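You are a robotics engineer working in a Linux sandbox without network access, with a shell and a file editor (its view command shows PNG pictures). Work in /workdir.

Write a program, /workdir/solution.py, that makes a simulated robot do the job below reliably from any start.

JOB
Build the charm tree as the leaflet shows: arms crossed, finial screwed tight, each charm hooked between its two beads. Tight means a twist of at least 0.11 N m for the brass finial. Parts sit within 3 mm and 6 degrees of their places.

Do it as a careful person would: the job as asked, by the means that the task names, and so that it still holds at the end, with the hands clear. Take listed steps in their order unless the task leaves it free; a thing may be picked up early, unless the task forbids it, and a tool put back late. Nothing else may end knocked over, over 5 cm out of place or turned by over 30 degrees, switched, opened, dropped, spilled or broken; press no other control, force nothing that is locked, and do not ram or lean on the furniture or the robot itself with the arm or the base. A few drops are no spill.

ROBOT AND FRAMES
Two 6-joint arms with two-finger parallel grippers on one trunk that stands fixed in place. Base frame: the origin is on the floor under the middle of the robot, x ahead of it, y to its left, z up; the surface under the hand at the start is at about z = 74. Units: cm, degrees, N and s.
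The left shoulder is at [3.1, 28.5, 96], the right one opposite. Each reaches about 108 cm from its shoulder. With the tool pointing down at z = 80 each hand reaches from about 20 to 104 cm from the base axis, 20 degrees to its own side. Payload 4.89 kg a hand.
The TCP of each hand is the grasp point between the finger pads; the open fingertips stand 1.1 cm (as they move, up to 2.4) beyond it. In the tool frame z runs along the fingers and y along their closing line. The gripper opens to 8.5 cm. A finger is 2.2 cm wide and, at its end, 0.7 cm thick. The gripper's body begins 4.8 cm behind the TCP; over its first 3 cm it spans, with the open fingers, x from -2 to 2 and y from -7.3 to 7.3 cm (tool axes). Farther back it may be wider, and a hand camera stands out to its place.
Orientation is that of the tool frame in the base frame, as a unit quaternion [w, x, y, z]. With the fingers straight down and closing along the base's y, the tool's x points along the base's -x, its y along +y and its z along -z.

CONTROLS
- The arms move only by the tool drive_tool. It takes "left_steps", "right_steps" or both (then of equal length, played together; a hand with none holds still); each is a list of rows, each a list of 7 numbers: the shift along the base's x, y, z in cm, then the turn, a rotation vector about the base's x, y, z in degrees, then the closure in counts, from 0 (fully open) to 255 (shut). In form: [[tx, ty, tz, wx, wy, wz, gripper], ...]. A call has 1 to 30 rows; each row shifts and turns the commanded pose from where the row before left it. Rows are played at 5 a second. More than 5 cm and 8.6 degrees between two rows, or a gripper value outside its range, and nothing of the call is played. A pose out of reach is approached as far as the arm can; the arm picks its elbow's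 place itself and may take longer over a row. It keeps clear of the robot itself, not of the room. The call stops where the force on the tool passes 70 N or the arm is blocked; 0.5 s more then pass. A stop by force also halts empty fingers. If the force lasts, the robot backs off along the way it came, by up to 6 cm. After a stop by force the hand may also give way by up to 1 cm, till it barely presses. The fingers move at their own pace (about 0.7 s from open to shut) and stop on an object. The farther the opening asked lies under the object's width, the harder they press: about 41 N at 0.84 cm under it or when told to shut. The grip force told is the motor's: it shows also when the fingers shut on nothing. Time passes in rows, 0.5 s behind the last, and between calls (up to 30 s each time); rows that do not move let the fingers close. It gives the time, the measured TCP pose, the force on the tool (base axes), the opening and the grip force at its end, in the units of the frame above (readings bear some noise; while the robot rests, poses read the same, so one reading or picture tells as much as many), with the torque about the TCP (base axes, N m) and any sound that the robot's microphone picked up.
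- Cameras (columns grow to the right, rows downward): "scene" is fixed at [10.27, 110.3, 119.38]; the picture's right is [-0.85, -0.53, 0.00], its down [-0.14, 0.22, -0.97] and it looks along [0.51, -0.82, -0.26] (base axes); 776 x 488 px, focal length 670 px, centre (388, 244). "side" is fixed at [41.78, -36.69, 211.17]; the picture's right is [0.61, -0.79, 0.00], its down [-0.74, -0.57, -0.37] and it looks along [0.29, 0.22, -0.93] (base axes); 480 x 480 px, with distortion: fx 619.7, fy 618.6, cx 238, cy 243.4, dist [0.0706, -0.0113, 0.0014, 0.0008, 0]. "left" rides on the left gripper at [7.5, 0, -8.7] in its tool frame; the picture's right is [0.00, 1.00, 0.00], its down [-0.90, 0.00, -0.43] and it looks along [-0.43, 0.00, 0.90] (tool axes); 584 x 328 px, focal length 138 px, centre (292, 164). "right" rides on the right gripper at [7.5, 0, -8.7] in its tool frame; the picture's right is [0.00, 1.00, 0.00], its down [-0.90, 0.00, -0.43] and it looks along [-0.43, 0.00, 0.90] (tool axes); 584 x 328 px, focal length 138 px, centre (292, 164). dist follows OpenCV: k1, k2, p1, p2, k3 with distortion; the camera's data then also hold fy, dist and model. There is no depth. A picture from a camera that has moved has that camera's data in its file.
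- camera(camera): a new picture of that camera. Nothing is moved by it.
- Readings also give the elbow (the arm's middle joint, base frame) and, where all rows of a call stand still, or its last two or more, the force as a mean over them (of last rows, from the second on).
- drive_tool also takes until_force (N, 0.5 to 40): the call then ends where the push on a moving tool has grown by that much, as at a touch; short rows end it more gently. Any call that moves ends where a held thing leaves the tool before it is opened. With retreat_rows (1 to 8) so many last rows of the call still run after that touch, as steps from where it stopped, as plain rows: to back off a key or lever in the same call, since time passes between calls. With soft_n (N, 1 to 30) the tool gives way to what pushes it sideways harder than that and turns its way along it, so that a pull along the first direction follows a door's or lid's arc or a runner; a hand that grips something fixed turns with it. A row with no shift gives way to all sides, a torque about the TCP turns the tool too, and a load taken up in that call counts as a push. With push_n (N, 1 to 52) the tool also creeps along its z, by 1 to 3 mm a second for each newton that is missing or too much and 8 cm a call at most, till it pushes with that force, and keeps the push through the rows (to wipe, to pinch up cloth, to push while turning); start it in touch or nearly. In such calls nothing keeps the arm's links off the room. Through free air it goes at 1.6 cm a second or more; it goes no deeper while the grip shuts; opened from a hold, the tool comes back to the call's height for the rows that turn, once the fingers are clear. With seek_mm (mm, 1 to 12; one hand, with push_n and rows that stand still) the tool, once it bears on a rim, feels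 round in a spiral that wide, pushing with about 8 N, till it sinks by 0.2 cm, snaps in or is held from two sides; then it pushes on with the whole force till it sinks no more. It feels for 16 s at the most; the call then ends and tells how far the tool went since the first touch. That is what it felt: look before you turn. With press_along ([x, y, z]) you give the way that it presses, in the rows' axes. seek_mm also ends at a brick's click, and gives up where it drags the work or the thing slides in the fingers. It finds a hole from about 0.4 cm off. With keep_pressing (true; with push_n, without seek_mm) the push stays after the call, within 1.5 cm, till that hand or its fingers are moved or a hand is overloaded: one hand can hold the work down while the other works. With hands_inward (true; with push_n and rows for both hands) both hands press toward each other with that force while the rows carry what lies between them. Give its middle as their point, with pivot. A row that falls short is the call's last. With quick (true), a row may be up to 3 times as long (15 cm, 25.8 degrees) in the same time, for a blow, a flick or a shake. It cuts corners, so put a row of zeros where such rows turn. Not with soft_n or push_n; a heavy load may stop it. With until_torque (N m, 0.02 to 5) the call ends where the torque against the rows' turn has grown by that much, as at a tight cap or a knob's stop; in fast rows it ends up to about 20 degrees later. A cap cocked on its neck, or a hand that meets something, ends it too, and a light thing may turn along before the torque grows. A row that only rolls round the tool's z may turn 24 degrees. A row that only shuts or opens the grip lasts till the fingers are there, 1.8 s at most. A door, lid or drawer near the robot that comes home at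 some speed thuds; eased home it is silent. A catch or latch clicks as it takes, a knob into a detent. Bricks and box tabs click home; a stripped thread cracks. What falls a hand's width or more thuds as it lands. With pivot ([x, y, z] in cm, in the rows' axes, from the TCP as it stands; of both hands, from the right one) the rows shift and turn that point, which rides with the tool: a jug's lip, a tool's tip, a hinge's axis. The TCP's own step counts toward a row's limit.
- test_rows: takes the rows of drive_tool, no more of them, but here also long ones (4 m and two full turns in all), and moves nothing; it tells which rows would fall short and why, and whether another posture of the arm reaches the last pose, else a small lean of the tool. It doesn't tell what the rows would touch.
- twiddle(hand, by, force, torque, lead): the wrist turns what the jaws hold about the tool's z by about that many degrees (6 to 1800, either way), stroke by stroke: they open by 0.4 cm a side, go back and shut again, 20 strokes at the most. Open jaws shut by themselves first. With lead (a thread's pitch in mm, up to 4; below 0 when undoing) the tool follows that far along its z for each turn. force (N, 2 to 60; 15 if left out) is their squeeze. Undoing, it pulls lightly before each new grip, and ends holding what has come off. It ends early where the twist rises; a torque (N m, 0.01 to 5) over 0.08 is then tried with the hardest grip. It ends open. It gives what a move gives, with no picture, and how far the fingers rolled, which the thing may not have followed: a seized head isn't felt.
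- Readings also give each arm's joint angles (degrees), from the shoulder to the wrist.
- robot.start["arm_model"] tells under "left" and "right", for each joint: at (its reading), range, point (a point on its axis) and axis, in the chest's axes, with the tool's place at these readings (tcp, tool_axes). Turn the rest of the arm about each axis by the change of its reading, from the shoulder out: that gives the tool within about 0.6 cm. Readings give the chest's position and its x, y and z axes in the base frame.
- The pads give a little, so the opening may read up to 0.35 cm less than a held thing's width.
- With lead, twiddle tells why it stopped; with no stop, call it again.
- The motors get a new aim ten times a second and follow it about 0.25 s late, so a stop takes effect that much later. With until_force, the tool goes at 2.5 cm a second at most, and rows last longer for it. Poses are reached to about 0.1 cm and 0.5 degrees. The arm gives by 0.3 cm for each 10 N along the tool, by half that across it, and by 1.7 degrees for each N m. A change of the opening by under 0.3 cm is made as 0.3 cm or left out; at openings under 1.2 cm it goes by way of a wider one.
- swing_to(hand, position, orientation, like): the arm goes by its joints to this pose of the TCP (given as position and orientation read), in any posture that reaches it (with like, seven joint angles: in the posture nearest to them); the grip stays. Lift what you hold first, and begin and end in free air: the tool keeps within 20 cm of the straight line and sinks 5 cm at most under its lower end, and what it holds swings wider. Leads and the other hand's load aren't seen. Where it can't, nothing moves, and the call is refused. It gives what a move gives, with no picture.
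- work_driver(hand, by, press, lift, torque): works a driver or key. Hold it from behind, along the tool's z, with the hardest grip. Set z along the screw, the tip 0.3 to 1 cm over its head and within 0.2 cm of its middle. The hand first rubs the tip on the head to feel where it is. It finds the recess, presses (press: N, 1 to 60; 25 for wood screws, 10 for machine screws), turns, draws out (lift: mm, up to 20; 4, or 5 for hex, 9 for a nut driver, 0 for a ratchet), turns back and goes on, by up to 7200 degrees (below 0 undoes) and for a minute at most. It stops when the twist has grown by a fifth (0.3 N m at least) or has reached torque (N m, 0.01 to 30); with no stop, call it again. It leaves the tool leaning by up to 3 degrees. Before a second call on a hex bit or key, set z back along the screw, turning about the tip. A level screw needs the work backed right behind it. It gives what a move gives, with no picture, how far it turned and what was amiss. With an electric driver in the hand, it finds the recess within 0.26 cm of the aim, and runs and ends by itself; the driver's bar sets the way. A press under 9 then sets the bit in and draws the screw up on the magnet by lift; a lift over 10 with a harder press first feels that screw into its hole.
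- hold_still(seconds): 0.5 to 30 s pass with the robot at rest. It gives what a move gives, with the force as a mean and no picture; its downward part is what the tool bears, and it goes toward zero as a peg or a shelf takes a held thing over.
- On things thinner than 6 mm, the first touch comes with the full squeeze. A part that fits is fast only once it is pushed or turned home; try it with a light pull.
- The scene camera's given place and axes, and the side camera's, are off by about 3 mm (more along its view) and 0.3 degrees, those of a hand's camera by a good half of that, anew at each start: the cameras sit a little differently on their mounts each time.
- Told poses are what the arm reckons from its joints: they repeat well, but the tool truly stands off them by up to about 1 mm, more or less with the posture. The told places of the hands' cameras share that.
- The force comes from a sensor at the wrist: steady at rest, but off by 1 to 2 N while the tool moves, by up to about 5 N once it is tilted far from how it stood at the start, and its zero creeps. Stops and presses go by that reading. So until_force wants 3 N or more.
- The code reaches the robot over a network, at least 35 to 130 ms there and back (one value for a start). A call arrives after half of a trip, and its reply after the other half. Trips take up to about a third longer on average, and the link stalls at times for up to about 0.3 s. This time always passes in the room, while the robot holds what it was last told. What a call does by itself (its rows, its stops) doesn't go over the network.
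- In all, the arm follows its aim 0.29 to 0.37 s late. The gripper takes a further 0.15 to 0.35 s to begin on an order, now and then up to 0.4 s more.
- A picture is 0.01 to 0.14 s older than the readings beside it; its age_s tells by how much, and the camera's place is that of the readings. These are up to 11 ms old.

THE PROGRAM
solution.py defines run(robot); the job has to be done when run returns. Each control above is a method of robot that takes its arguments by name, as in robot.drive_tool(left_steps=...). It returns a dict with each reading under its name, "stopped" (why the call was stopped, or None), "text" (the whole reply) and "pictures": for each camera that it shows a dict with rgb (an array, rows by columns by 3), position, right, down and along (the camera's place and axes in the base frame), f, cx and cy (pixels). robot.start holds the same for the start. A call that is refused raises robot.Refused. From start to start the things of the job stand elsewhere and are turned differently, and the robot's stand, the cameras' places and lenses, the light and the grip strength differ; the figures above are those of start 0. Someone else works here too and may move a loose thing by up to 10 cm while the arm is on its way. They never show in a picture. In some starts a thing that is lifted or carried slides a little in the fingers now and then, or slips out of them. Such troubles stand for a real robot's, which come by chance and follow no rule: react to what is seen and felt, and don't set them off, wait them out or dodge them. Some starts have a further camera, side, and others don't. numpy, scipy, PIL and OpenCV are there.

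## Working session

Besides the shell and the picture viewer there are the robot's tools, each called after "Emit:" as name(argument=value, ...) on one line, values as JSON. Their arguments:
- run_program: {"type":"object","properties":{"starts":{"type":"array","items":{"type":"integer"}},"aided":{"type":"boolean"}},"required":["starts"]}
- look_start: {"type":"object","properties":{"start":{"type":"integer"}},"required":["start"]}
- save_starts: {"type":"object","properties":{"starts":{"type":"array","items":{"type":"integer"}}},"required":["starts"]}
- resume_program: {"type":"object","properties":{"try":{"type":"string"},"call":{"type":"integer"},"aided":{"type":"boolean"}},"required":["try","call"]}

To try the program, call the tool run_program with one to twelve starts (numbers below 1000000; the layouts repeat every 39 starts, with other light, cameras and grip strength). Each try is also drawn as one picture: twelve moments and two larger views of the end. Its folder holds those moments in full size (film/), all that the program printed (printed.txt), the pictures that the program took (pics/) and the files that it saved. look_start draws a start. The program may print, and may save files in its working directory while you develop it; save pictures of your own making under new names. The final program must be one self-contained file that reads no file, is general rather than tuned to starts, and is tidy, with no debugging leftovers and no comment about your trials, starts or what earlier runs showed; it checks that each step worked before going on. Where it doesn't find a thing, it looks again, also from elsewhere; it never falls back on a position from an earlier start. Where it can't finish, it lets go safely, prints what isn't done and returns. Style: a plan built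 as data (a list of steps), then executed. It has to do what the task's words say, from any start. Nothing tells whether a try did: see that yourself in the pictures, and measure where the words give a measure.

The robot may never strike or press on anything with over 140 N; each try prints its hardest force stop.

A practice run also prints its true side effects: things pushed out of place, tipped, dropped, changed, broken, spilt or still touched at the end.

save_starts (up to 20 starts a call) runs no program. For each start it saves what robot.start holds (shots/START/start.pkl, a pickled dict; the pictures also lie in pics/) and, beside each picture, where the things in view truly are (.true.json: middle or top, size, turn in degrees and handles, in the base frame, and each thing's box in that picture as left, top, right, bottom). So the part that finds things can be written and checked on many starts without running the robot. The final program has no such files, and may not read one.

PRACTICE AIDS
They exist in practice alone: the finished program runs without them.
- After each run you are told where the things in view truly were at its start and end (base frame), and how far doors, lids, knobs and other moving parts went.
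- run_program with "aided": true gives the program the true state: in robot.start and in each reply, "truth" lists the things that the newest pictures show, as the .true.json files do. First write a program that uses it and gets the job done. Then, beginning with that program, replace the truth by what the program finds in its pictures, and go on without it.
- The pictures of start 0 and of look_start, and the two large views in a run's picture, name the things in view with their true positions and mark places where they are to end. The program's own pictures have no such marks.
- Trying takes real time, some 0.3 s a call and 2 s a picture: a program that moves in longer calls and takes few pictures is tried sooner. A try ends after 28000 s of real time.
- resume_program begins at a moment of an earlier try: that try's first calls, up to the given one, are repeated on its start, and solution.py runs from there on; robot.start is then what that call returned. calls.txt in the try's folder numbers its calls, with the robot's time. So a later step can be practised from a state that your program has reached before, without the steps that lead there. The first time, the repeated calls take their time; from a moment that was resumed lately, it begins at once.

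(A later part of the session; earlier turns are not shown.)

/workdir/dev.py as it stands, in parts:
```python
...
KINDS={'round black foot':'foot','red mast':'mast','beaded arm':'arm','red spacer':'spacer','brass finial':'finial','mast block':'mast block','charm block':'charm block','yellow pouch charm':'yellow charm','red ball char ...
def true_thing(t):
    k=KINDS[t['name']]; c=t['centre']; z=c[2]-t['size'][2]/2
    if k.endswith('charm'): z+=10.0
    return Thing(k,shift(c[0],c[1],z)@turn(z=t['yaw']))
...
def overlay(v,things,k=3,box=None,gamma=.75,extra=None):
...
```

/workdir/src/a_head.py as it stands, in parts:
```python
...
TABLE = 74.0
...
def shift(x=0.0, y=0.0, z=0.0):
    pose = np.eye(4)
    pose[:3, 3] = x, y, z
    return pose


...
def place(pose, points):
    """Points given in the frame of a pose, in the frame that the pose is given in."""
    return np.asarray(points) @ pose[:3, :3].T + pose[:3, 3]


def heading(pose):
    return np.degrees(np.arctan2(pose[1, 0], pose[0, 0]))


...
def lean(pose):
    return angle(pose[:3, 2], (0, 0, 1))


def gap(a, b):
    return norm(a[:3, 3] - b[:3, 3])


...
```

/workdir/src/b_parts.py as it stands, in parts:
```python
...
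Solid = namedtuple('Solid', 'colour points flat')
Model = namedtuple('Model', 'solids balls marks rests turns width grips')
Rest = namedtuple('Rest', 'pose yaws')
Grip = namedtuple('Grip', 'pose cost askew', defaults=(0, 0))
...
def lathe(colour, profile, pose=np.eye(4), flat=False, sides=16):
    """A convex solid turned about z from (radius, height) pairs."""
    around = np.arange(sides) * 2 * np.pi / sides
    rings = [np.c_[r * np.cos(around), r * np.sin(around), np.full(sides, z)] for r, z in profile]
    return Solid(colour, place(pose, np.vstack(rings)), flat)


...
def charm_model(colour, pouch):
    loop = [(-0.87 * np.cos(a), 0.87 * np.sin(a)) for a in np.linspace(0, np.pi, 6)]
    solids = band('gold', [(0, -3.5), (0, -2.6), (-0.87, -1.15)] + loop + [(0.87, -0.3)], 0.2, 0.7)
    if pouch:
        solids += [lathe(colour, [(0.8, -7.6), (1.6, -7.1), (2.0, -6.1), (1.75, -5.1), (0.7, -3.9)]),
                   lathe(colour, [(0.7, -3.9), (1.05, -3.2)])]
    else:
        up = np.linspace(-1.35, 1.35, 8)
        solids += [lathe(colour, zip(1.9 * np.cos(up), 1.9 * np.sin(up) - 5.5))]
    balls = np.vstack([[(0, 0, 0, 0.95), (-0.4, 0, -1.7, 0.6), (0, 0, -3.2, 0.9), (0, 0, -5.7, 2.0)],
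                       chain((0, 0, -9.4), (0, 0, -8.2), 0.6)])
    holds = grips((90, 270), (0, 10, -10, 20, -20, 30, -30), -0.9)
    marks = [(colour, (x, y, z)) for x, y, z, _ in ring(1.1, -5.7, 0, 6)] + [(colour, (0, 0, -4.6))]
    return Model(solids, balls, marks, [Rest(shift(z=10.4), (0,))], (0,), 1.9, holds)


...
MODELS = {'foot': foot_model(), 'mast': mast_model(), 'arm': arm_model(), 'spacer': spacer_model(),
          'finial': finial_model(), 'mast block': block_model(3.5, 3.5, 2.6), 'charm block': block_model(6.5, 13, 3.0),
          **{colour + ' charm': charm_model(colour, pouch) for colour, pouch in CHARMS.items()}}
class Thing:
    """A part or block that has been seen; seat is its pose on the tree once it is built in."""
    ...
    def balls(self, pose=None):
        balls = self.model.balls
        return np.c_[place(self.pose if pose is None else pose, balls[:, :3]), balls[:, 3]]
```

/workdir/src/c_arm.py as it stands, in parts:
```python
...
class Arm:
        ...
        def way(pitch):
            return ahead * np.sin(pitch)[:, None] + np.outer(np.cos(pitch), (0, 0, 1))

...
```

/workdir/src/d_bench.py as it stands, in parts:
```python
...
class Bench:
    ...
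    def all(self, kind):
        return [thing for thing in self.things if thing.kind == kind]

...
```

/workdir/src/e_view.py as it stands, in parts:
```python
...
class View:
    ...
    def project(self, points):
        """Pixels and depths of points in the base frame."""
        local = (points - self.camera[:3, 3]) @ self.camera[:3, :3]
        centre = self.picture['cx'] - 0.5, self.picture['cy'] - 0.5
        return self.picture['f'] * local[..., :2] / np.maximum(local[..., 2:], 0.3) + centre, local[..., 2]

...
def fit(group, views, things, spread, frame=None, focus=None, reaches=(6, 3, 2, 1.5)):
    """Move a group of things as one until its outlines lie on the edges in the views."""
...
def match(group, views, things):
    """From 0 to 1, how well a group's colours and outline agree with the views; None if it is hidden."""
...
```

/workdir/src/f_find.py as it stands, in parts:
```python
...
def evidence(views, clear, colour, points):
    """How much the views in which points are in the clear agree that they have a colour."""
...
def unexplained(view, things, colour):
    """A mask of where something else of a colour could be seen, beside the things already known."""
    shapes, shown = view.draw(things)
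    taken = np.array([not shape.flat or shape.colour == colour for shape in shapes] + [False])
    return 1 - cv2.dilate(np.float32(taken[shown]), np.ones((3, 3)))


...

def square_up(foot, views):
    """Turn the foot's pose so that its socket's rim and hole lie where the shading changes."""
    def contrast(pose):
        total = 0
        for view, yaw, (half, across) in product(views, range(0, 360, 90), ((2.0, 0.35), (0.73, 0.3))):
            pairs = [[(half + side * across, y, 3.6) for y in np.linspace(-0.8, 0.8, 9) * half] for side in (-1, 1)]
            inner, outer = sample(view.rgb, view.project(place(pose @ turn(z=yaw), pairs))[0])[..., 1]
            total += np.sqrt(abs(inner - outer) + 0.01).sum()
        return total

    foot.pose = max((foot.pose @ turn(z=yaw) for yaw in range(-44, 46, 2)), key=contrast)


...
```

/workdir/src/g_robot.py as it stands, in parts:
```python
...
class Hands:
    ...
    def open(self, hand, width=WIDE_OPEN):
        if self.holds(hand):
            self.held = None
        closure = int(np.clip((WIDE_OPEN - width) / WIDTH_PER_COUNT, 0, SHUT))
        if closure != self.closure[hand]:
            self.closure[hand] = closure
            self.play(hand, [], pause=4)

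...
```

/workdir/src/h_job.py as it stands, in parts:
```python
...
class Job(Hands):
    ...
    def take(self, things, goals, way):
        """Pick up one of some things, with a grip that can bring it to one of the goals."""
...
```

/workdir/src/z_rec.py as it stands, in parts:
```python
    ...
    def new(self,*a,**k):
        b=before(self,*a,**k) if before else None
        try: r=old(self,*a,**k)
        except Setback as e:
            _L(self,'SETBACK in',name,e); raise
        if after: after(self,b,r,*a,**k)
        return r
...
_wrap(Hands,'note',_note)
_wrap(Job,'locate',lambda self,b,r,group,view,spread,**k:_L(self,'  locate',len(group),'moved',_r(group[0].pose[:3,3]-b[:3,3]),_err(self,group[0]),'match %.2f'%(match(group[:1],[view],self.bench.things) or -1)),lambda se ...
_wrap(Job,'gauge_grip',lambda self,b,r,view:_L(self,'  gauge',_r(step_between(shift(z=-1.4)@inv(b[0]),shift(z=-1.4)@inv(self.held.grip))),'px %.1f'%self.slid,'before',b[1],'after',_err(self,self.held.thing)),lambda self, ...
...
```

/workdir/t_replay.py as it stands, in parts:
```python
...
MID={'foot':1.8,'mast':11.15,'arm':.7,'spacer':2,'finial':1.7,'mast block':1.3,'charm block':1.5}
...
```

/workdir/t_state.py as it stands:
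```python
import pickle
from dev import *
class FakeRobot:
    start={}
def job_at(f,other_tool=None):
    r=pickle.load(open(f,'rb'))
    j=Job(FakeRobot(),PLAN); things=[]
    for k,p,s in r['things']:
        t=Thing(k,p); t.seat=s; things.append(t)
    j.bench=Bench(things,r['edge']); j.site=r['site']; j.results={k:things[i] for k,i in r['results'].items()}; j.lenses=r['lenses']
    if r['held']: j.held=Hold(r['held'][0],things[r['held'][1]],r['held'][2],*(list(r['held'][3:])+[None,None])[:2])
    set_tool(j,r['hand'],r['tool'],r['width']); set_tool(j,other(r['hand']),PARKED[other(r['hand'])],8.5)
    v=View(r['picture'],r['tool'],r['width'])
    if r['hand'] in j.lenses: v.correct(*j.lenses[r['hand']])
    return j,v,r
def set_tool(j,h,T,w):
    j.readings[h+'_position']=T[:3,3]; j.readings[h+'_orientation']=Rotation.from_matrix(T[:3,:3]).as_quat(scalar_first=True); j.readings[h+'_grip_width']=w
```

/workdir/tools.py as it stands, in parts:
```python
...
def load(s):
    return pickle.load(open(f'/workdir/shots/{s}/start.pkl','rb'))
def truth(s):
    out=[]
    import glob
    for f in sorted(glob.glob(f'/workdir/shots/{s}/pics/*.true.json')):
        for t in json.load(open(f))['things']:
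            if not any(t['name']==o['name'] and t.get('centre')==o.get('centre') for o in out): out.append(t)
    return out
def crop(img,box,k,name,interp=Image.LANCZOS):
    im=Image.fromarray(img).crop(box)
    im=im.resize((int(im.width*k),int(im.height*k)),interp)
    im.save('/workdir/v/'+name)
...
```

Emit:
run_program(starts=[2,6,7,12,13,16], aided=true)

```text
start 2: the program ran to its end; ended at 408 s after 231 calls; force stops 0; side effects: none; picture: runs/014_start2/film.png
truly, at the start (base frame, cm): round black foot middle [79.0, -2.8, 75.8], turned -82.0 degrees; red mast middle [92.1, 13.5, 85.8], turned -113.0 degrees; beaded arm middle [67.8, 21.5, 74.7], turned 90.0 degrees; beaded arm middle [75.1, 26.6, 74.7], turned -87.0 degrees; red spacer middle [83.1, 20.0, 76.0], turned 144.0 degrees; yellow pouch charm middle [78.6, -18.7, 79.9], turned -98.0 degrees; yellow pouch charm middle [70.5, -25.6, 79.9], turned -98.0 degrees; red ball charm middle [64.7, -16.8, 79.9], turned -98.0 degrees; red ball charm middle [85.5, -19.6, 79.9], turned -98.0 degrees; green pouch charm middle [77.5, -26.6, 79.9], turned -98.0 degrees; green pouch charm middle [71.6, -17.7, 79.9], turned -98.0 degrees; blue ball charm middle [63.6, -24.7, 79.9], turned -98.0 degrees; blue ball charm middle [84.4, -27.5, 79.9], turned -98.0 degrees; brass finial middle [87.3, 27.4, 75.7], turned -84.0 degrees; charm block middle [74.5, -22.2, 75.5], turned -98.0 degrees; mast block middle [92.1, 13.5, 75.3], turned -113.0 degrees
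truly, at the end (base frame, cm): round black foot middle [79.0, -2.8, 75.8], turned -82.0 degrees; red mast middle [67.6, 2.6, 75.7], turned -136.0 degrees; beaded arm middle [67.8, 21.5, 74.7], turned 90.0 degrees; beaded arm middle [75.1, 24.2, 74.7], turned -76.0 degrees; red spacer middle [87.2, 18.1, 76.0], turned 139.0 degrees; yellow pouch charm middle [76.5, 5.0, 79.5], turned -49.0 degrees; yellow pouch charm middle [73.5, -21.2, 82.5], turned -83.0 degrees; red ball charm middle [66.0, -15.1, 82.5], turned -103.0 degrees; red ball charm middle [86.4, -18.0, 79.9], turned -118.0 degrees; green pouch charm middle [78.2, -25.6, 79.9], turned -94.0 degrees; green pouch charm middle [72.7, -15.5, 82.5], turned -71.0 degrees; blue ball charm middle [64.3, -24.5, 79.9], turned -99.0 degrees; blue ball charm middle [90.2, -11.5, 75.9], turned 125.0 degrees; brass finial middle [74.0, 7.4, 75.1], turned 150.0 degrees

start 6: the program ran to its end; ended at 495 s after 259 calls; force stops 0; side effects: none; picture: runs/014_start6/film.png
truly, at the start (base frame, cm): round black foot middle [77.7, 11.9, 75.8], turned -82.0 degrees; red mast middle [98.9, 23.5, 85.8], turned -112.0 degrees; beaded arm middle [80.8, 47.2, 74.7], turned -87.0 degrees; beaded arm middle [67.7, 38.8, 74.7], turned -77.0 degrees; red spacer middle [108.3, 38.7, 76.0], turned 30.0 degrees; yellow pouch charm middle [81.4, -4.8, 79.9], turned -60.0 degrees; yellow pouch charm middle [79.4, -15.3, 79.9], turned -60.0 degrees; red ball charm middle [69.3, -11.9, 79.9], turned -60.0 degrees; red ball charm middle [87.4, -1.3, 79.9], turned -60.0 degrees; green pouch charm middle [85.4, -11.7, 79.9], turned -60.0 degrees; green pouch charm middle [75.3, -8.4, 79.9], turned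 -60.0 degrees; blue ball charm middle [73.4, -18.8, 79.9], turned -60.0 degrees; blue ball charm middle [91.5, -8.2, 79.9], turned -60.0 degrees; brass finial middle [88.2, 35.2, 75.7], turned -66.0 degrees; charm block middle [80.4, -10.0, 75.5], turned -60.0 degrees; mast block middle [98.9, 23.5, 75.3], turned -112.0 degrees
truly, at the end (base frame, cm): round black foot middle [77.7, 11.9, 75.8], turned -82.0 degrees; red mast middle [61.1, -14.3, 75.0], turned -103.0 degrees; beaded arm middle [82.5, 40.0, 74.7], turned -79.0 degrees; beaded arm middle [67.7, 38.8, 74.7], turned -77.0 degrees; red spacer middle [89.4, 8.6, 75.2], turned -59.0 degrees; yellow pouch charm middle [73.2, 4.7, 76.4], turned -40.0 degrees; yellow pouch charm middle [74.2, -15.6, 82.5], turned -56.0 degrees; red ball charm middle [70.4, -4.7, 79.5], turned -51.0 degrees; red ball charm middle [81.8, 5.1, 76.1], turned -104.0 degrees; green pouch charm middle [80.8, -0.9, 76.6], turned -59.0 degrees; green pouch charm middle [75.4, -8.6, 79.9], turned -59.0 degrees; blue ball charm middle [72.8, -0.9, 75.9], turned -130.0 degrees; blue ball charm middle [85.8, 3.1, 79.5], turned -58.0 degrees; brass finial middle [82.1, 19.2, 75.7], turned -96.0 degrees

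start 7: the program ran to its end; ended at 402 s after 236 calls; force stops 0; side effects: none; picture: runs/014_start7/film.png
truly, at the start (base frame, cm): round black foot middle [85.8, 9.9, 75.8], turned 108.0 degrees; red mast middle [88.0, 27.1, 85.8], turned -97.0 degrees; beaded arm middle [66.2, 35.1, 74.7], turned -104.0 degrees; beaded arm middle [76.4, 41.2, 74.7], turned -92.0 degrees; red spacer middle [82.3, 50.2, 76.0], turned -139.0 degrees; yellow pouch charm middle [84.7, -10.9, 79.9], turned -100.0 degrees; yellow pouch charm middle [76.4, -17.6, 79.9], turned -100.0 degrees; red ball charm middle [70.9, -8.5, 79.9], turned -100.0 degrees; red ball charm middle [91.6, -12.1, 79.9], turned -100.0 degrees; green pouch charm middle [83.3, -18.8, 79.9], turned -100.0 degrees; green pouch charm middle [77.8, -9.7, 79.9], turned -100.0 degrees; blue ball charm middle [69.5, -16.3, 79.9], turned -100.0 degrees; blue ball charm middle [90.2, -20.0, 79.9], turned -100.0 degrees; brass finial middle [82.3, 38.6, 75.7], turned -83.0 degrees; charm block middle [80.5, -14.2, 75.5], turned -100.0 degrees; mast block middle [88.0, 27.1, 75.3], turned -97.0 degrees
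truly, at the end (base frame, cm): round black foot middle [85.8, 9.9, 75.8], turned 108.0 degrees; red mast middle [68.4, 18.1, 75.0], turned -86.0 degrees; beaded arm middle [65.9, 34.8, 74.7], turned -112.0 degrees; beaded arm middle [64.3, 21.2, 75.2], turned -72.0 degrees; red spacer middle [82.6, 44.3, 76.0], turned -166.0 degrees; yellow pouch charm middle [83.5, -9.1, 82.5], turned -95.0 degrees; yellow pouch charm middle [76.4, -17.5, 79.9], turned -102.0 degrees; red ball charm middle [73.4, -5.4, 79.5], turned -129.0 degrees; red ball charm middle [91.6, -12.2, 79.9], turned -100.0 degrees; green pouch charm middle [83.3, -18.9, 79.9], turned -100.0 degrees; green pouch charm middle [80.9, -12.9, 79.5], turned -112.0 degrees; blue ball charm middle [70.1, -10.1, 82.5], turned -76.0 degrees; blue ball charm middle [89.3, -18.1, 82.5], turned -95.0 degrees; brass finial middle [79.0, 24.8, 75.7], turned -110.0 degrees

start 12: the program ran to its end; ended at 458 s after 250 calls; force stops 0; side effects: none; picture: runs/014_start12/film.png
truly, at the start (base frame, cm): round black foot middle [76.1, 4.1, 75.8], turned 81.0 degrees; red mast middle [95.4, 16.2, 85.8], turned -80.0 degrees; beaded arm middle [67.2, 30.8, 74.7], turned -88.0 degrees; beaded arm middle [76.1, 28.8, 74.7], turned -85.0 degrees; red spacer middle [83.0, 18.1, 76.0], turned -170.0 degrees; yellow pouch charm middle [83.0, -9.6, 79.9], turned -86.0 degrees; yellow pouch charm middle [76.6, -18.1, 79.9], turned -86.0 degrees; red ball charm middle [69.1, -10.6, 79.9], turned -86.0 degrees; red ball charm middle [90.0, -9.2, 79.9], turned -86.0 degrees; green pouch charm middle [83.6, -17.6, 79.9], turned -86.0 degrees; green pouch charm middle [76.0, -10.1, 79.9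], turned -86.0 degrees; blue ball charm middle [69.6, -18.6, 79.9], turned -86.0 degrees; blue ball charm middle [90.6, -17.1, 79.9], turned -86.0 degrees; brass finial middle [82.1, 29.0, 75.7], turned -102.0 degrees; charm block middle [79.8, -13.9, 75.5], turned -86.0 degrees
truly, at the end (base frame, cm): round black foot middle [76.1, 4.1, 75.8], turned 81.0 degrees; red mast middle [88.9, 14.1, 75.0], turned 71.0 degrees; beaded arm middle [67.2, 30.8, 74.7], turned -88.0 degrees; beaded arm middle [73.2, 28.3, 74.7], turned -82.0 degrees; red spacer middle [76.8, 24.8, 75.2], turned -136.0 degrees; yellow pouch charm middle [83.1, -9.7, 79.9], turned -86.0 degrees; yellow pouch charm middle [78.4, -25.2, 76.0], turned 24.0 degrees; red ball charm middle [69.3, -2.8, 79.5], turned -120.0 degrees; red ball charm middle [90.0, -9.2, 79.9], turned -86.0 degrees; green pouch charm middle [83.6, -17.6, 79.9], turned -86.0 degrees; green pouch charm middle [76.0, -10.1, 79.9], turned -86.0 degrees; blue ball charm middle [71.8, -16.7, 82.5], turned -64.0 degrees; blue ball charm middle [80.0, -6.6, 78.4], turned -90.0 degrees; brass finial middle [61.3, 16.3, 75.1], turned -69.0 degrees

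start 13: the program ran to its end; ended at 468 s after 257 calls; force stops 0; side effects: none; picture: runs/014_start13/film.png
truly, at the start (base frame, cm): round black foot middle [82.9, -4.5, 75.8], turned -37.0 degrees; red mast middle [102.4, 14.6, 85.8], turned -73.0 degrees; beaded arm middle [73.5, 24.8, 74.7], turned -91.0 degrees; beaded arm middle [79.8, 25.1, 74.7], turned -87.0 degrees; red spacer middle [110.6, 23.9, 76.0], turned 37.0 degrees; yellow pouch charm middle [89.8, -25.2, 79.9], turned -86.0 degrees; yellow pouch charm middle [83.4, -33.6, 79.9], turned -86.0 degrees; red ball charm middle [75.8, -26.2, 79.9], turned -86.0 degrees; red ball charm middle [96.8, -24.6, 79.9], turned -86.0 degrees; green pouch charm middle [90.4, -33.1, 79.9], turned -86.0 degrees; green pouch charm middle [82.8, -25.7, 79.9], turned -86.0 degrees; blue ball charm middle [76.4, -34.1, 79.9], turned -86.0 degrees; blue ball charm middle [97.3, -32.6, 79.9], turned -86.0 degrees; brass finial middle [93.4, 21.0, 75.7], turned -57.0 degrees; charm block middle [86.6, -29.4, 75.5], turned -86.0 degrees
truly, at the end (base frame, cm): round black foot middle [82.9, -4.5, 75.8], turned -37.0 degrees; red mast middle [102.3, 14.6, 85.8], turned -73.0 degrees; beaded arm middle [73.5, 24.8, 74.7], turned -91.0 degrees; beaded arm middle [84.4, 24.0, 74.7], turned -77.0 degrees; red spacer middle [97.9, 22.6, 75.2], turned 110.0 degrees; yellow pouch charm middle [88.0, -21.5, 79.5], turned -78.0 degrees; yellow pouch charm middle [78.3, -29.9, 78.7], turned -134.0 degrees; red ball charm middle [77.9, -12.4, 79.5], turned -57.0 degrees; red ball charm middle [88.3, -4.6, 81.1], turned -63.0 degrees; green pouch charm middle [90.4, -33.2, 79.9], turned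 -86.0 degrees; green pouch charm middle [82.8, -25.8, 79.9], turned -86.0 degrees; blue ball charm middle [68.7, 3.1, 75.8], turned -148.0 degrees; blue ball charm middle [96.9, -29.9, 82.5], turned -83.0 degrees; brass finial middle [91.2, 17.4, 75.7], turned -60.0 degrees

start 16: the program ran to its end; ended at 370 s after 215 calls; force stops 0; side effects: none; picture: runs/014_start16/film.png
truly, at the start (base frame, cm): round black foot middle [69.8, -1.1, 75.8], turned 99.0 degrees; red mast middle [85.5, 18.6, 85.8], turned -82.0 degrees; beaded arm middle [65.2, 26.1, 74.7], turned -97.0 degrees; beaded arm middle [74.7, 28.1, 74.7], turned -84.0 degrees; red spacer middle [93.2, 38.7, 76.0], turned -175.0 degrees; yellow pouch charm middle [79.6, -19.0, 79.9], turned -87.0 degrees; yellow pouch charm middle [73.1, -27.4, 79.9], turned -87.0 degrees; red ball charm middle [65.6, -19.9, 79.9], turned -87.0 degrees; red ball charm middle [86.6, -18.6, 79.9], turned -87.0 degrees; green pouch charm middle [80.0, -27.0, 79.9], turned -87.0 degrees; green pouch charm middle [72.6, -19.5, 79.9], turned -87.0 degrees; blue ball charm middle [66.1, -27.9, 79.9], turned -87.0 degrees; blue ball charm middle [87.0, -26.6, 79.9], turned -87.0 degrees; brass finial middle [81.3, 31.0, 75.7], turned -35.0 degrees; charm block middle [76.3, -23.2, 75.5], turned -87.0 degrees; mast block middle [85.5, 18.6, 75.3], turned -82.0 degrees
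truly, at the end (base frame, cm): round black foot middle [69.8, -1.1, 75.8], turned 99.0 degrees; red mast middle [85.5, 18.7, 85.8], turned -82.0 degrees; beaded arm middle [65.2, 26.1, 74.7], turned -97.0 degrees; beaded arm middle [75.1, 25.3, 74.7], turned -72.0 degrees; red spacer middle [91.2, 34.6, 76.0], turned 166.0 degrees; yellow pouch charm middle [78.3, -1.1, 79.5], turned -56.0 degrees; yellow pouch charm middle [74.8, -26.5, 82.5], turned -85.0 degrees; red ball charm middle [65.6, -20.0, 79.9], turned -87.0 degrees; red ball charm middle [85.6, -16.4, 82.5], turned -82.0 degrees; green pouch charm middle [80.0, -27.1, 79.9], turned -87.0 degrees; green pouch charm middle [72.5, -19.6, 79.9], turned -86.0 degrees; blue ball charm middle [69.7, -12.0, 79.5], turned -45.0 degrees; blue ball charm middle [81.2, -14.3, 79.5], turned -69.0 degrees; brass finial middle [81.3, 31.0, 75.7], turned -31.0 degrees
```

```bash
cd /workdir; python3 - <<'E'
from PIL import Image
ims=[Image.open(f'runs/014_start{s}/film.png').crop((0,680,640,1000)) for s in (2,6,7,12,13,16)]
W=Image.new('RGB',(1280,960))
for i,m in enumerate(ims): W.paste(m,(i%2*640,i//2*320))
W.save('v/a.png')
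E
for s in 2 6 7 12 13 16; do grep TRUE runs/014_start$s/log.txt | awk '$NF>3' | cut -c13-; done; python3 -c "
import pickle; print([t for t in pickle.load(open('runs/014_start6/truth.pkl','rb')) if t.get('tilt',0)>20][2])"
```

```text
TRUE red mast [67.6, 2.6, 75.7] -136.0 97
TRUE beaded arm [75.1, 24.2, 74.7] -76.0 180
TRUE red ball charm [86.4, -18.0, 79.9] -118.0 8
TRUE blue ball charm [90.2, -11.5, 75.9] 125.0 82
TRUE brass finial [74.0, 7.4, 75.1] 150.0 128
TRUE red mast [61.1, -14.3, 75.0] -103.0 90
TRUE red spacer [89.4, 8.6, 75.2] -59.0 90
TRUE yellow pouch charm [73.2, 4.7, 76.4] -40.0 70
TRUE red ball charm [81.8, 5.1, 76.1] -104.0 76
TRUE green pouch charm [80.8, -0.9, 76.6] -59.0 68
TRUE blue ball charm [72.8, -0.9, 75.9] -130.0 90
TRUE red mast [68.4, 18.1, 75.0] -86.0 90
TRUE beaded arm [64.3, 21.2, 75.2] -72.0 24
TRUE green pouch charm [80.9, -12.9, 79.5] -112.0 64
TRUE red mast [88.9, 14.1, 75.0] 71.0 90
TRUE beaded arm [73.2, 28.3, 74.7] -82.0 180
TRUE yellow pouch charm [78.4, -25.2, 76.0] 24.0 108
TRUE blue ball charm [80.0, -6.6, 78.4] -90.0 61
TRUE brass finial [61.3, 16.3, 75.1] -69.0 128
TRUE beaded arm [84.4, 24.0, 74.7] -77.0 180
TRUE red spacer [97.9, 22.6, 75.2] 110.0 90
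TRUE yellow pouch charm [78.3, -29.9, 78.7] -134.0 104
TRUE blue ball charm [68.7, 3.1, 75.8] -148.0 99
{'name': 'yellow pouch charm', 'centre': [73.2, 4.7, 76.4], 'size': [4.0, 4.0, 11.0], 'yaw': -40.0, 'tilt': 70, 'foot_top_z': [72.6, 80.3]}
```

View /workdir/v/a.png

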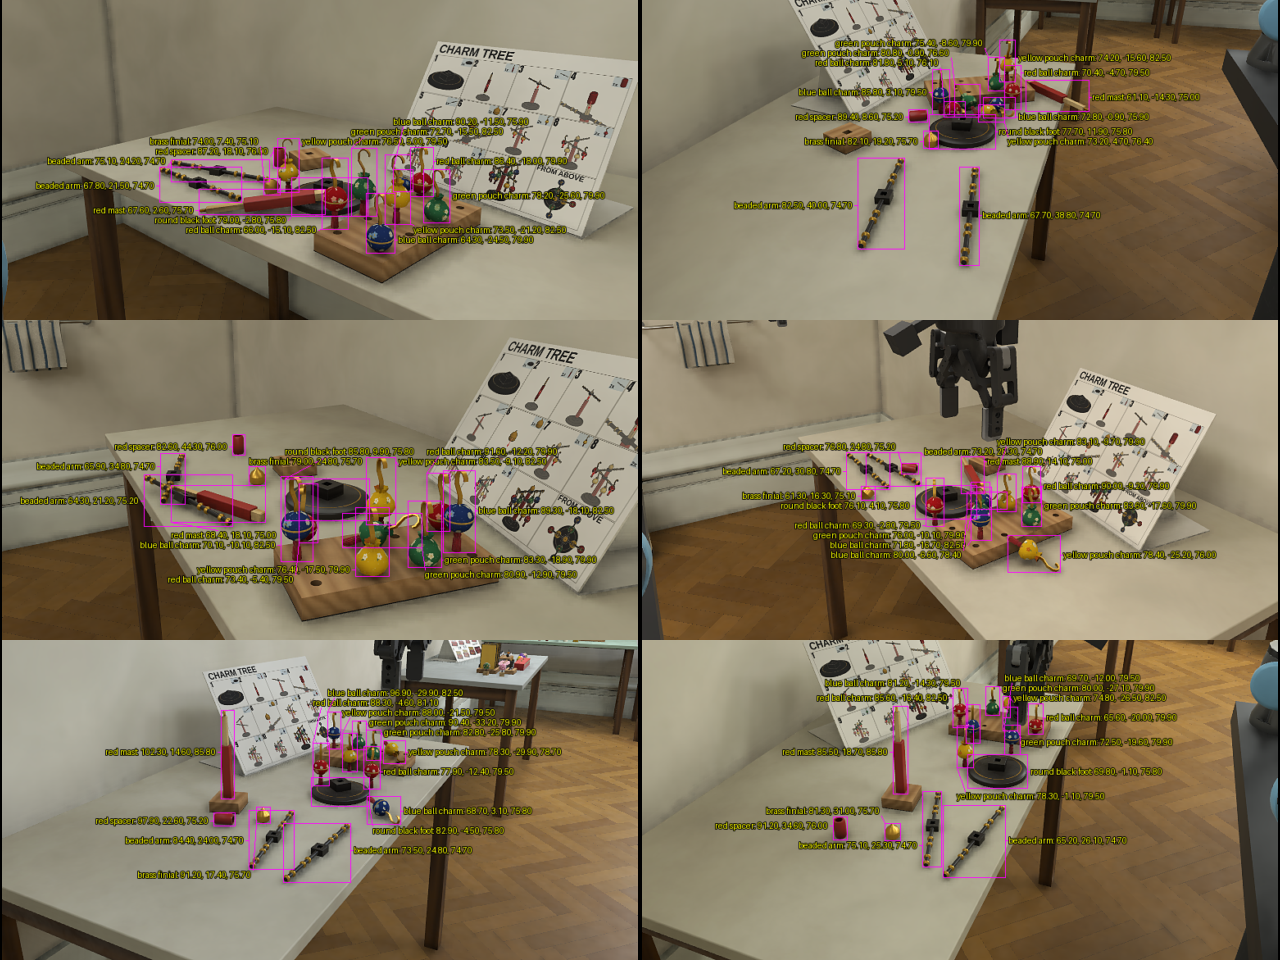

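```bash
cd /workdir; cat > t_close.py <<'E'
from t_state import *
import glob,re
def close_sets():
    out=[]
    for d in sorted(glob.glob('runs/014_start*')):
        L=open(d+'/log.txt').read().split('\n'); cur={}
        for a,b in zip(L,L[1:]):
            if 'CLOSE' in a:
                m=re.search(r'CLOSE (.*) (\[.*\])',a); cur.setdefault((m[1],m[2]),[]).append(d+'/'+b.split()[3]+'.pkl')
        out+=[(KINDS[n],np.array(eval(c)),fs) for (n,c),fs in cur.items()]
    return out
if __name__=='__main__':
    ims=[]
    for kind,c,fs in close_sets():
        if 'charm' not in kind and 'finial' not in kind: continue
        for f in fs[:2]:
            j,v,r=job_at(f); p=v.project(c)[0].astype(int); p=np.clip(p,60,(523,267))
            ims.append(overlay(v,[],2,(p[0]-60,p[1]-60,p[0]+60,p[1]+60),gamma=.7))
    while len(ims)%6: ims.append(ims[0]*0)
    cv2.imwrite('v/a.png',np.vstack([np.hstack(ims[i:i+6]) for i in range(0,len(ims),6)])[...,::-1])
E
OMP_NUM_THREADS=1 python3 t_close.py
```

```text
(no output)
```

View /workdir/v/a.png

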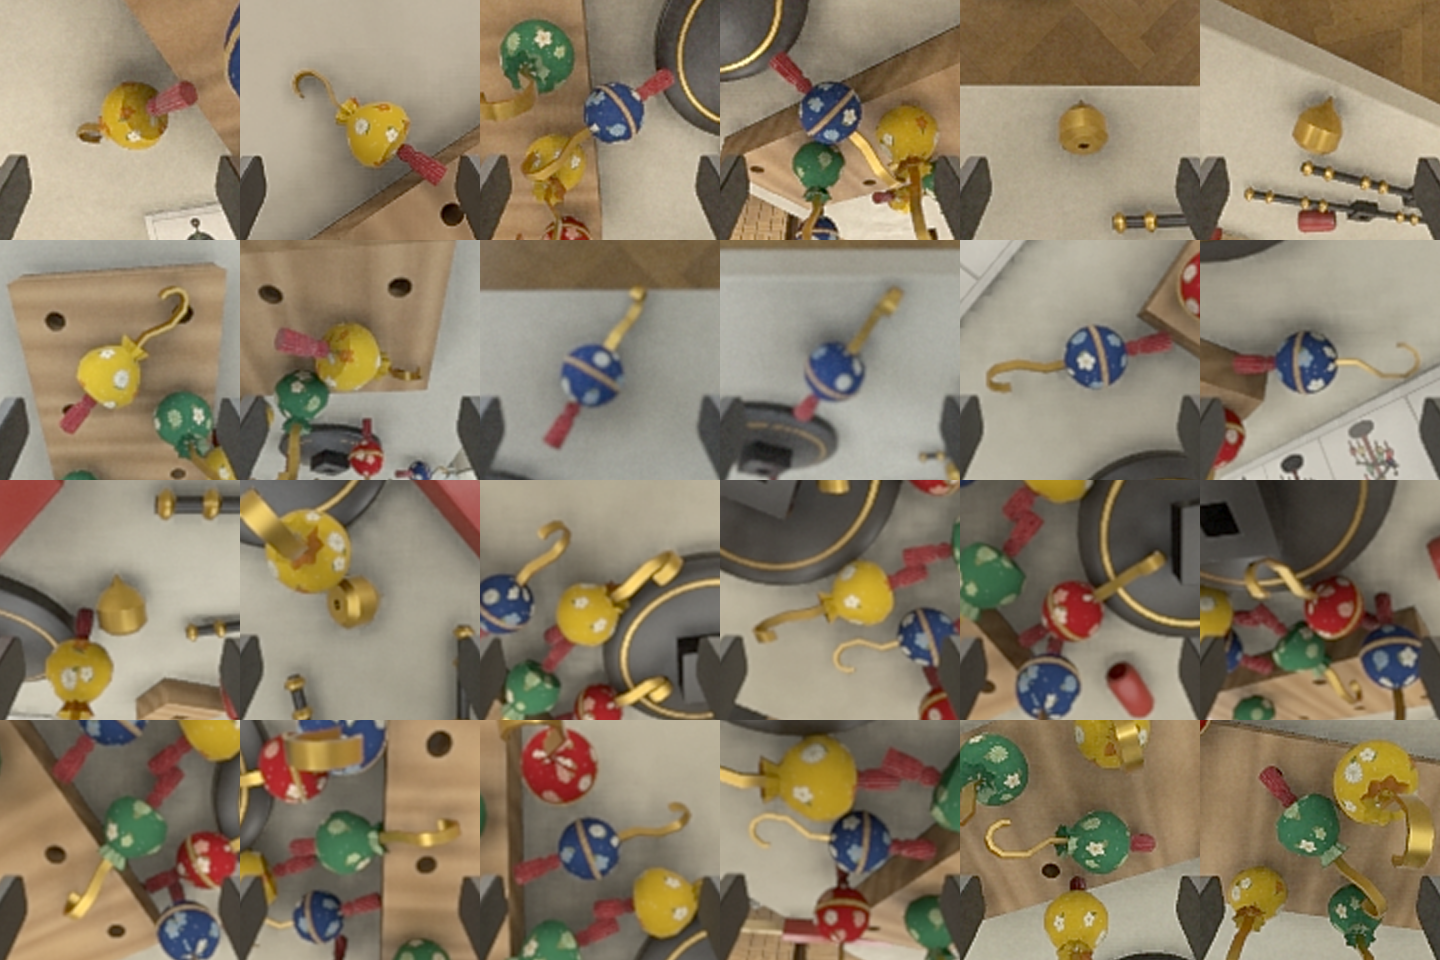

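```bash
cd /workdir
python3 - <<'E'
s=open('src/b_parts.py').read()
s=s.replace("""0.2, 0.7)
    if pouch:""","""0.2, 0.7)
    solids += [lathe('red', [(0.62, -10.0), (0.42, -7.5)], flat=True, sides=8)]
    if pouch:""")
open('src/b_parts.py','w').write(s)
s=open('src/f_find.py').read()
s=s.replace('''def square_up(''','''def skin(model):
    """For each colour of a model, points just under its surface."""
    points = {}
    for solid in model.solids:
        inward = solid.points.mean(0) - solid.points
        points.setdefault(solid.colour, []).extend(solid.points + inward * np.minimum(0.25 / norm(inward, axis=1), 1)[:, None])
    return {colour: np.random.default_rng(0).permutation(found)[:24] for colour, found in points.items()}


def likely_poses(thing, views, things, count=6):
    """Poses, any way up and near its present place, in which a thing's colours lie on those in the views.

    A crowd of random poses climbs toward agreement by ever smaller steps, and is thinned on the way.
    """
    marks, middle = skin(thing.model), thing.model.middle
    clear = {colour: [unexplained(view, things, colour) for view in views] for colour in marks}

    def scores(places, turns):
        total = 0
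        for colour, points in marks.items():
            points = places[:, None] + (points - middle) @ turns.as_matrix().transpose(0, 2, 1)
            total += np.sqrt(0.05 + (evidence(views, clear[colour], colour, points) * (points[..., 2] > TABLE)).mean(1))
        return total

    random, crowd = np.random.default_rng(0), 3000
    places = place(thing.pose, middle) + random.normal(0, 1.0, (crowd, 3))
    turns, best = Rotation.random(crowd, random), np.zeros(crowd)
    turning = 1.2 / max(norm(points - middle, axis=1).max() for points in marks.values())
    for size in np.geomspace(1.0, 0.08, 90):
        tried = places + random.normal(0, 0.5 * size, places.shape)
        turned = turns * Rotation.from_rotvec(random.normal(0, size, places.shape) * (turning, turning, 0.8))
        score = scores(tried, turned)
        better = score > best
        places[better], turns[better], best[better] = tried[better], turned[better], score[better]
        order = np.argsort(-best)[:max(len(best) * 19 // 20, 200)]
        places, turns, best = places[order], turns[order], best[order]
    poses = []
    for where, rotation in zip(places, turns.as_matrix()):
        pose = shift(*where)
        pose[:3, :3] = rotation
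        if len(poses) < count and all(unlikeness(thing, pose @ shift(*-middle), known) > 0.5 for known in poses):
            poses.append(pose @ shift(*-middle))
    return poses


def unlikeness(thing, a, b):
    """How far a thing's shape in one pose stands off its shape in another."""
    return cdist(thing.balls(a), thing.balls(b)).min(1).max()


def find_any_way_up(thing, views, things):
    """Give a thing the pose that agrees best with close views of it; gives how well that is."""
    others, tried = [each for each in things if each is not thing], []
    for thing.pose in [thing.pose] + likely_poses(thing, views, others):
        fit([thing], views, others, (0.5, 0.5, 0.5, 8, 8, 8), shift(*place(thing.pose, thing.model.middle)), reaches=(4, 3, 2, 1.5))
        tried.append((match([thing], views, others) or 0, thing.pose))
    agreement, thing.pose = max(tried, key=lambda option: option[0])
    return agreement


def square_up(''')
open('src/f_find.py','w').write(s)
s=open('src/b_parts.py').read()
s=s.replace("'solids balls marks rests turns width grips')","'solids balls marks rests turns width grips')\nModel.middle = property(lambda m: np.mean([p for _, p in m.marks], axis=0))")
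open('src/b_parts.py','w').write(s)
E
cat > t_any.py <<'E'
from t_close import *
from t_replay import MID
import time,sys
np.set_printoptions(precision=2,suppress=True,linewidth=200)
def world(d,c):
    """other things as known: upright ones from truth, blocks from the record"""
    tr=pickle.load(open(d+'/truth.pkl','rb')); out=[]
    for t in tr:
        if t['name'] in KINDS and 'block' not in t['name'] and t.get('tilt',0) in(0,1,2,180) and norm(np.subtract(t['centre'],c))>.2: out.append(true_thing(t))
    return out,next(t for t in tr if norm(np.subtract(t['centre'],c))<.2)
ims=[]; rng=np.random.default_rng(1)
for kind,c,fs in close_sets():
    if len(sys.argv)>1 and not re.search(sys.argv[1],kind): continue
    js=[job_at(f) for f in fs]; views=[x[1] for x in js]
    things,t=world(fs[0].rsplit('/',1)[0],c); things+=[x for x in js[0][0].bench.things if 'block' in x.kind]
    th=Thing(kind,shift(*(c+rng.normal(0,.7,3)-MODELS[kind].middle)))
    t0=time.time(); m=find_any_way_up(th,views,things)
    print(fs[0][8:-4],kind,'match %.2f'%m,'err',place(th.pose,(0,0,MID.get(kind,-4.52)))-c,'lean %.0f/%d'%(lean(th.pose),t['tilt']),'yaw %.0f/%d'%(heading(th.pose),t['yaw']),'%.1fs'%(time.time()-t0))
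    v=views[0]; p=np.clip(v.project(c)[0].astype(int),60,(523,267)); ims.append(overlay(v,[th],2,(p[0]-60,p[1]-60,p[0]+60,p[1]+60),gamma=.7))
while len(ims)%6: ims.append(ims[0]*0)
cv2.imwrite('v/a.png',np.vstack([np.hstack(ims[i:i+6]) for i in range(0,len(ims),6)])[...,::-1])
E
OMP_NUM_THREADS=1 python3 t_any.py
```

```text
_start12/v067 mast match 0.58 err [0.01 0.01 0.06] lean 90/90 yaw -19/71 1.3s
_start12/v070 arm match 0.58 err [ 0.02 -0.01  0.03] lean 176/180 yaw 98/-82 1.1s
_start12/v073 yellow charm match 0.55 err [ 0.03  0.   -0.09] lean 108/108 yaw 26/24 1.3s
_start12/v076 blue charm match 0.51 err [-0.04 -0.03  0.08] lean 60/61 yaw -85/-90 1.5s
_start12/v079 finial match 0.75 err [ 0.01 -0.01  0.02] lean 132/128 yaw -60/-69 0.6s
_start13/v073 arm match 0.58 err [-0.04  0.01  0.16] lean 174/180 yaw 103/-77 1.1s
_start13/v076 spacer match 0.82 err [-0.07 -0.03  0.16] lean 90/90 yaw -68/110 0.5s
_start13/v079 yellow charm match 0.61 err [-0.14  0.07 -0.02] lean 104/104 yaw -134/-134 1.4s
_start13/v082 blue charm match 0.50 err [-0.06 -0.03  0.09] lean 99/99 yaw -146/-148 1.2s
_start2/v064 mast match 0.70 err [ 0.06 -0.08 -0.01] lean 97/97 yaw -6/-136 1.5s
_start2/v067 arm match 0.60 err [ 0.02 -0.06  0.03] lean 180/180 yaw 104/-76 1.1s
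_start2/v070 blue charm match 0.50 err [ 0.1  -0.02  0.03] lean 83/82 yaw 125/125 1.1s
_start2/v073 finial match 0.80 err [ 0.08 -0.09 -0.01] lean 129/128 yaw 81/150 0.7s
_start6/v067 mast match 0.62 err [ 0.18 -0.01  0.05] lean 90/90 yaw -136/-103 1.3s
_start6/v070 spacer match 0.82 err [0.13 0.04 0.07] lean 91/90 yaw -61/-59 0.6s
_start6/v073 yellow charm match 0.55 err [0.08 0.04 0.11] lean 70/70 yaw -43/-40 1.2s
_start6/v076 red charm match 0.57 err [0.05 0.04 0.1 ] lean 75/76 yaw -103/-104 1.2s
_start6/v079 green charm match 0.47 err [ 0.12  0.03 -0.03] lean 68/68 yaw -63/-59 1.3s
_start6/v082 blue charm match 0.45 err [ 0.05  0.08 -0.04] lean 89/90 yaw -129/-130 1.3s
_start7/v067 mast match 0.62 err [-0.07  0.13 -0.03] lean 89/90 yaw -155/-86 1.3s
_start7/v070 arm match 0.47 err [-0.09  0.02  0.18] lean 23/24 yaw 108/-72 1.2s
_start7/v073 green charm match 0.60 err [ 0.06 -0.05 -0.03] lean 64/64 yaw -110/-112 1.7s
```

View /workdir/v/a.png

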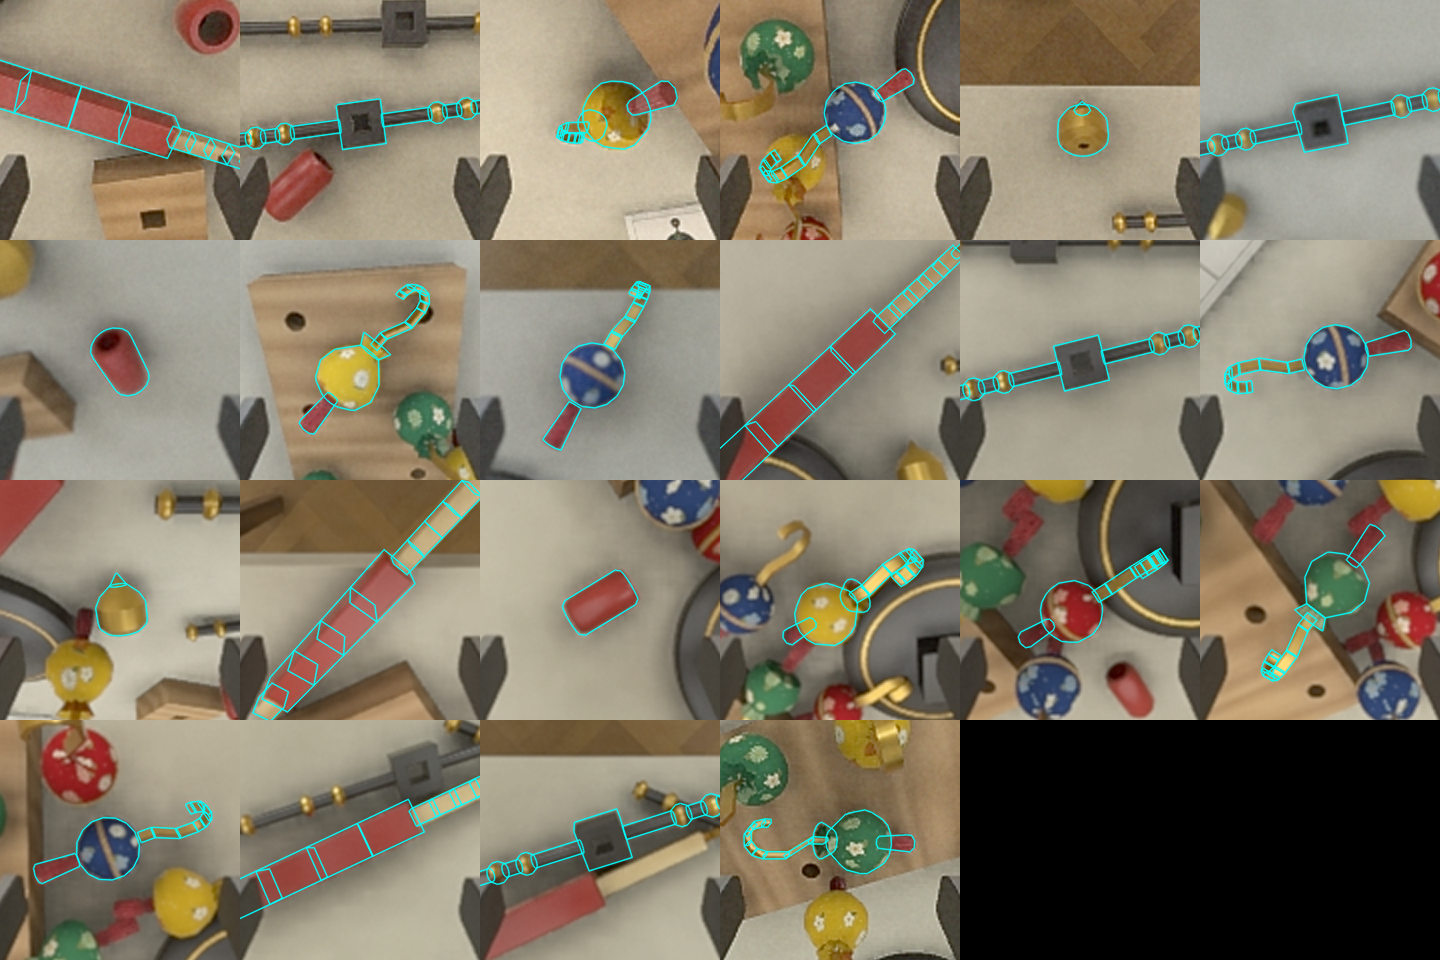

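```bash
cd /workdir; cat > t2.py <<'E'
from t_close import *
ims=[]
def crop(v,c,h=20):
    p=np.clip(v.project(np.array(c))[0].astype(int),h,(583-h,327-h)); im=overlay(v,[],6,(p[0]-h,p[1]-h,p[0]+h,p[1]+h),gamma=.45); return im
for kind,c,fs in close_sets():
    if kind=='arm' and c[2]<74.8:
        d=fs[0].rsplit('/',1)[0]
        for f in fs: ims.append(crop(job_at(f)[1],c))
        n=0
        for f in sorted(glob.glob(d+'/v0[0-3]*.pkl')):
            j,v,r=job_at(f)
            if r['tag'].startswith('take'):
                t=min(j.bench.things,key=lambda t:gap(t.pose,r['tool']))
                if t.kind=='arm' and n<3: ims.append(crop(v,place(t.pose,(0,0,.7)))); n+=1
while len(ims)%6: ims.append(ims[0]*0)
cv2.imwrite('v/a.png',np.vstack([np.hstack(ims[i:i+6]) for i in range(0,len(ims),6)])[...,::-1])
E
OMP_NUM_THREADS=1 python3 t2.py
```

```text
(no output)
```

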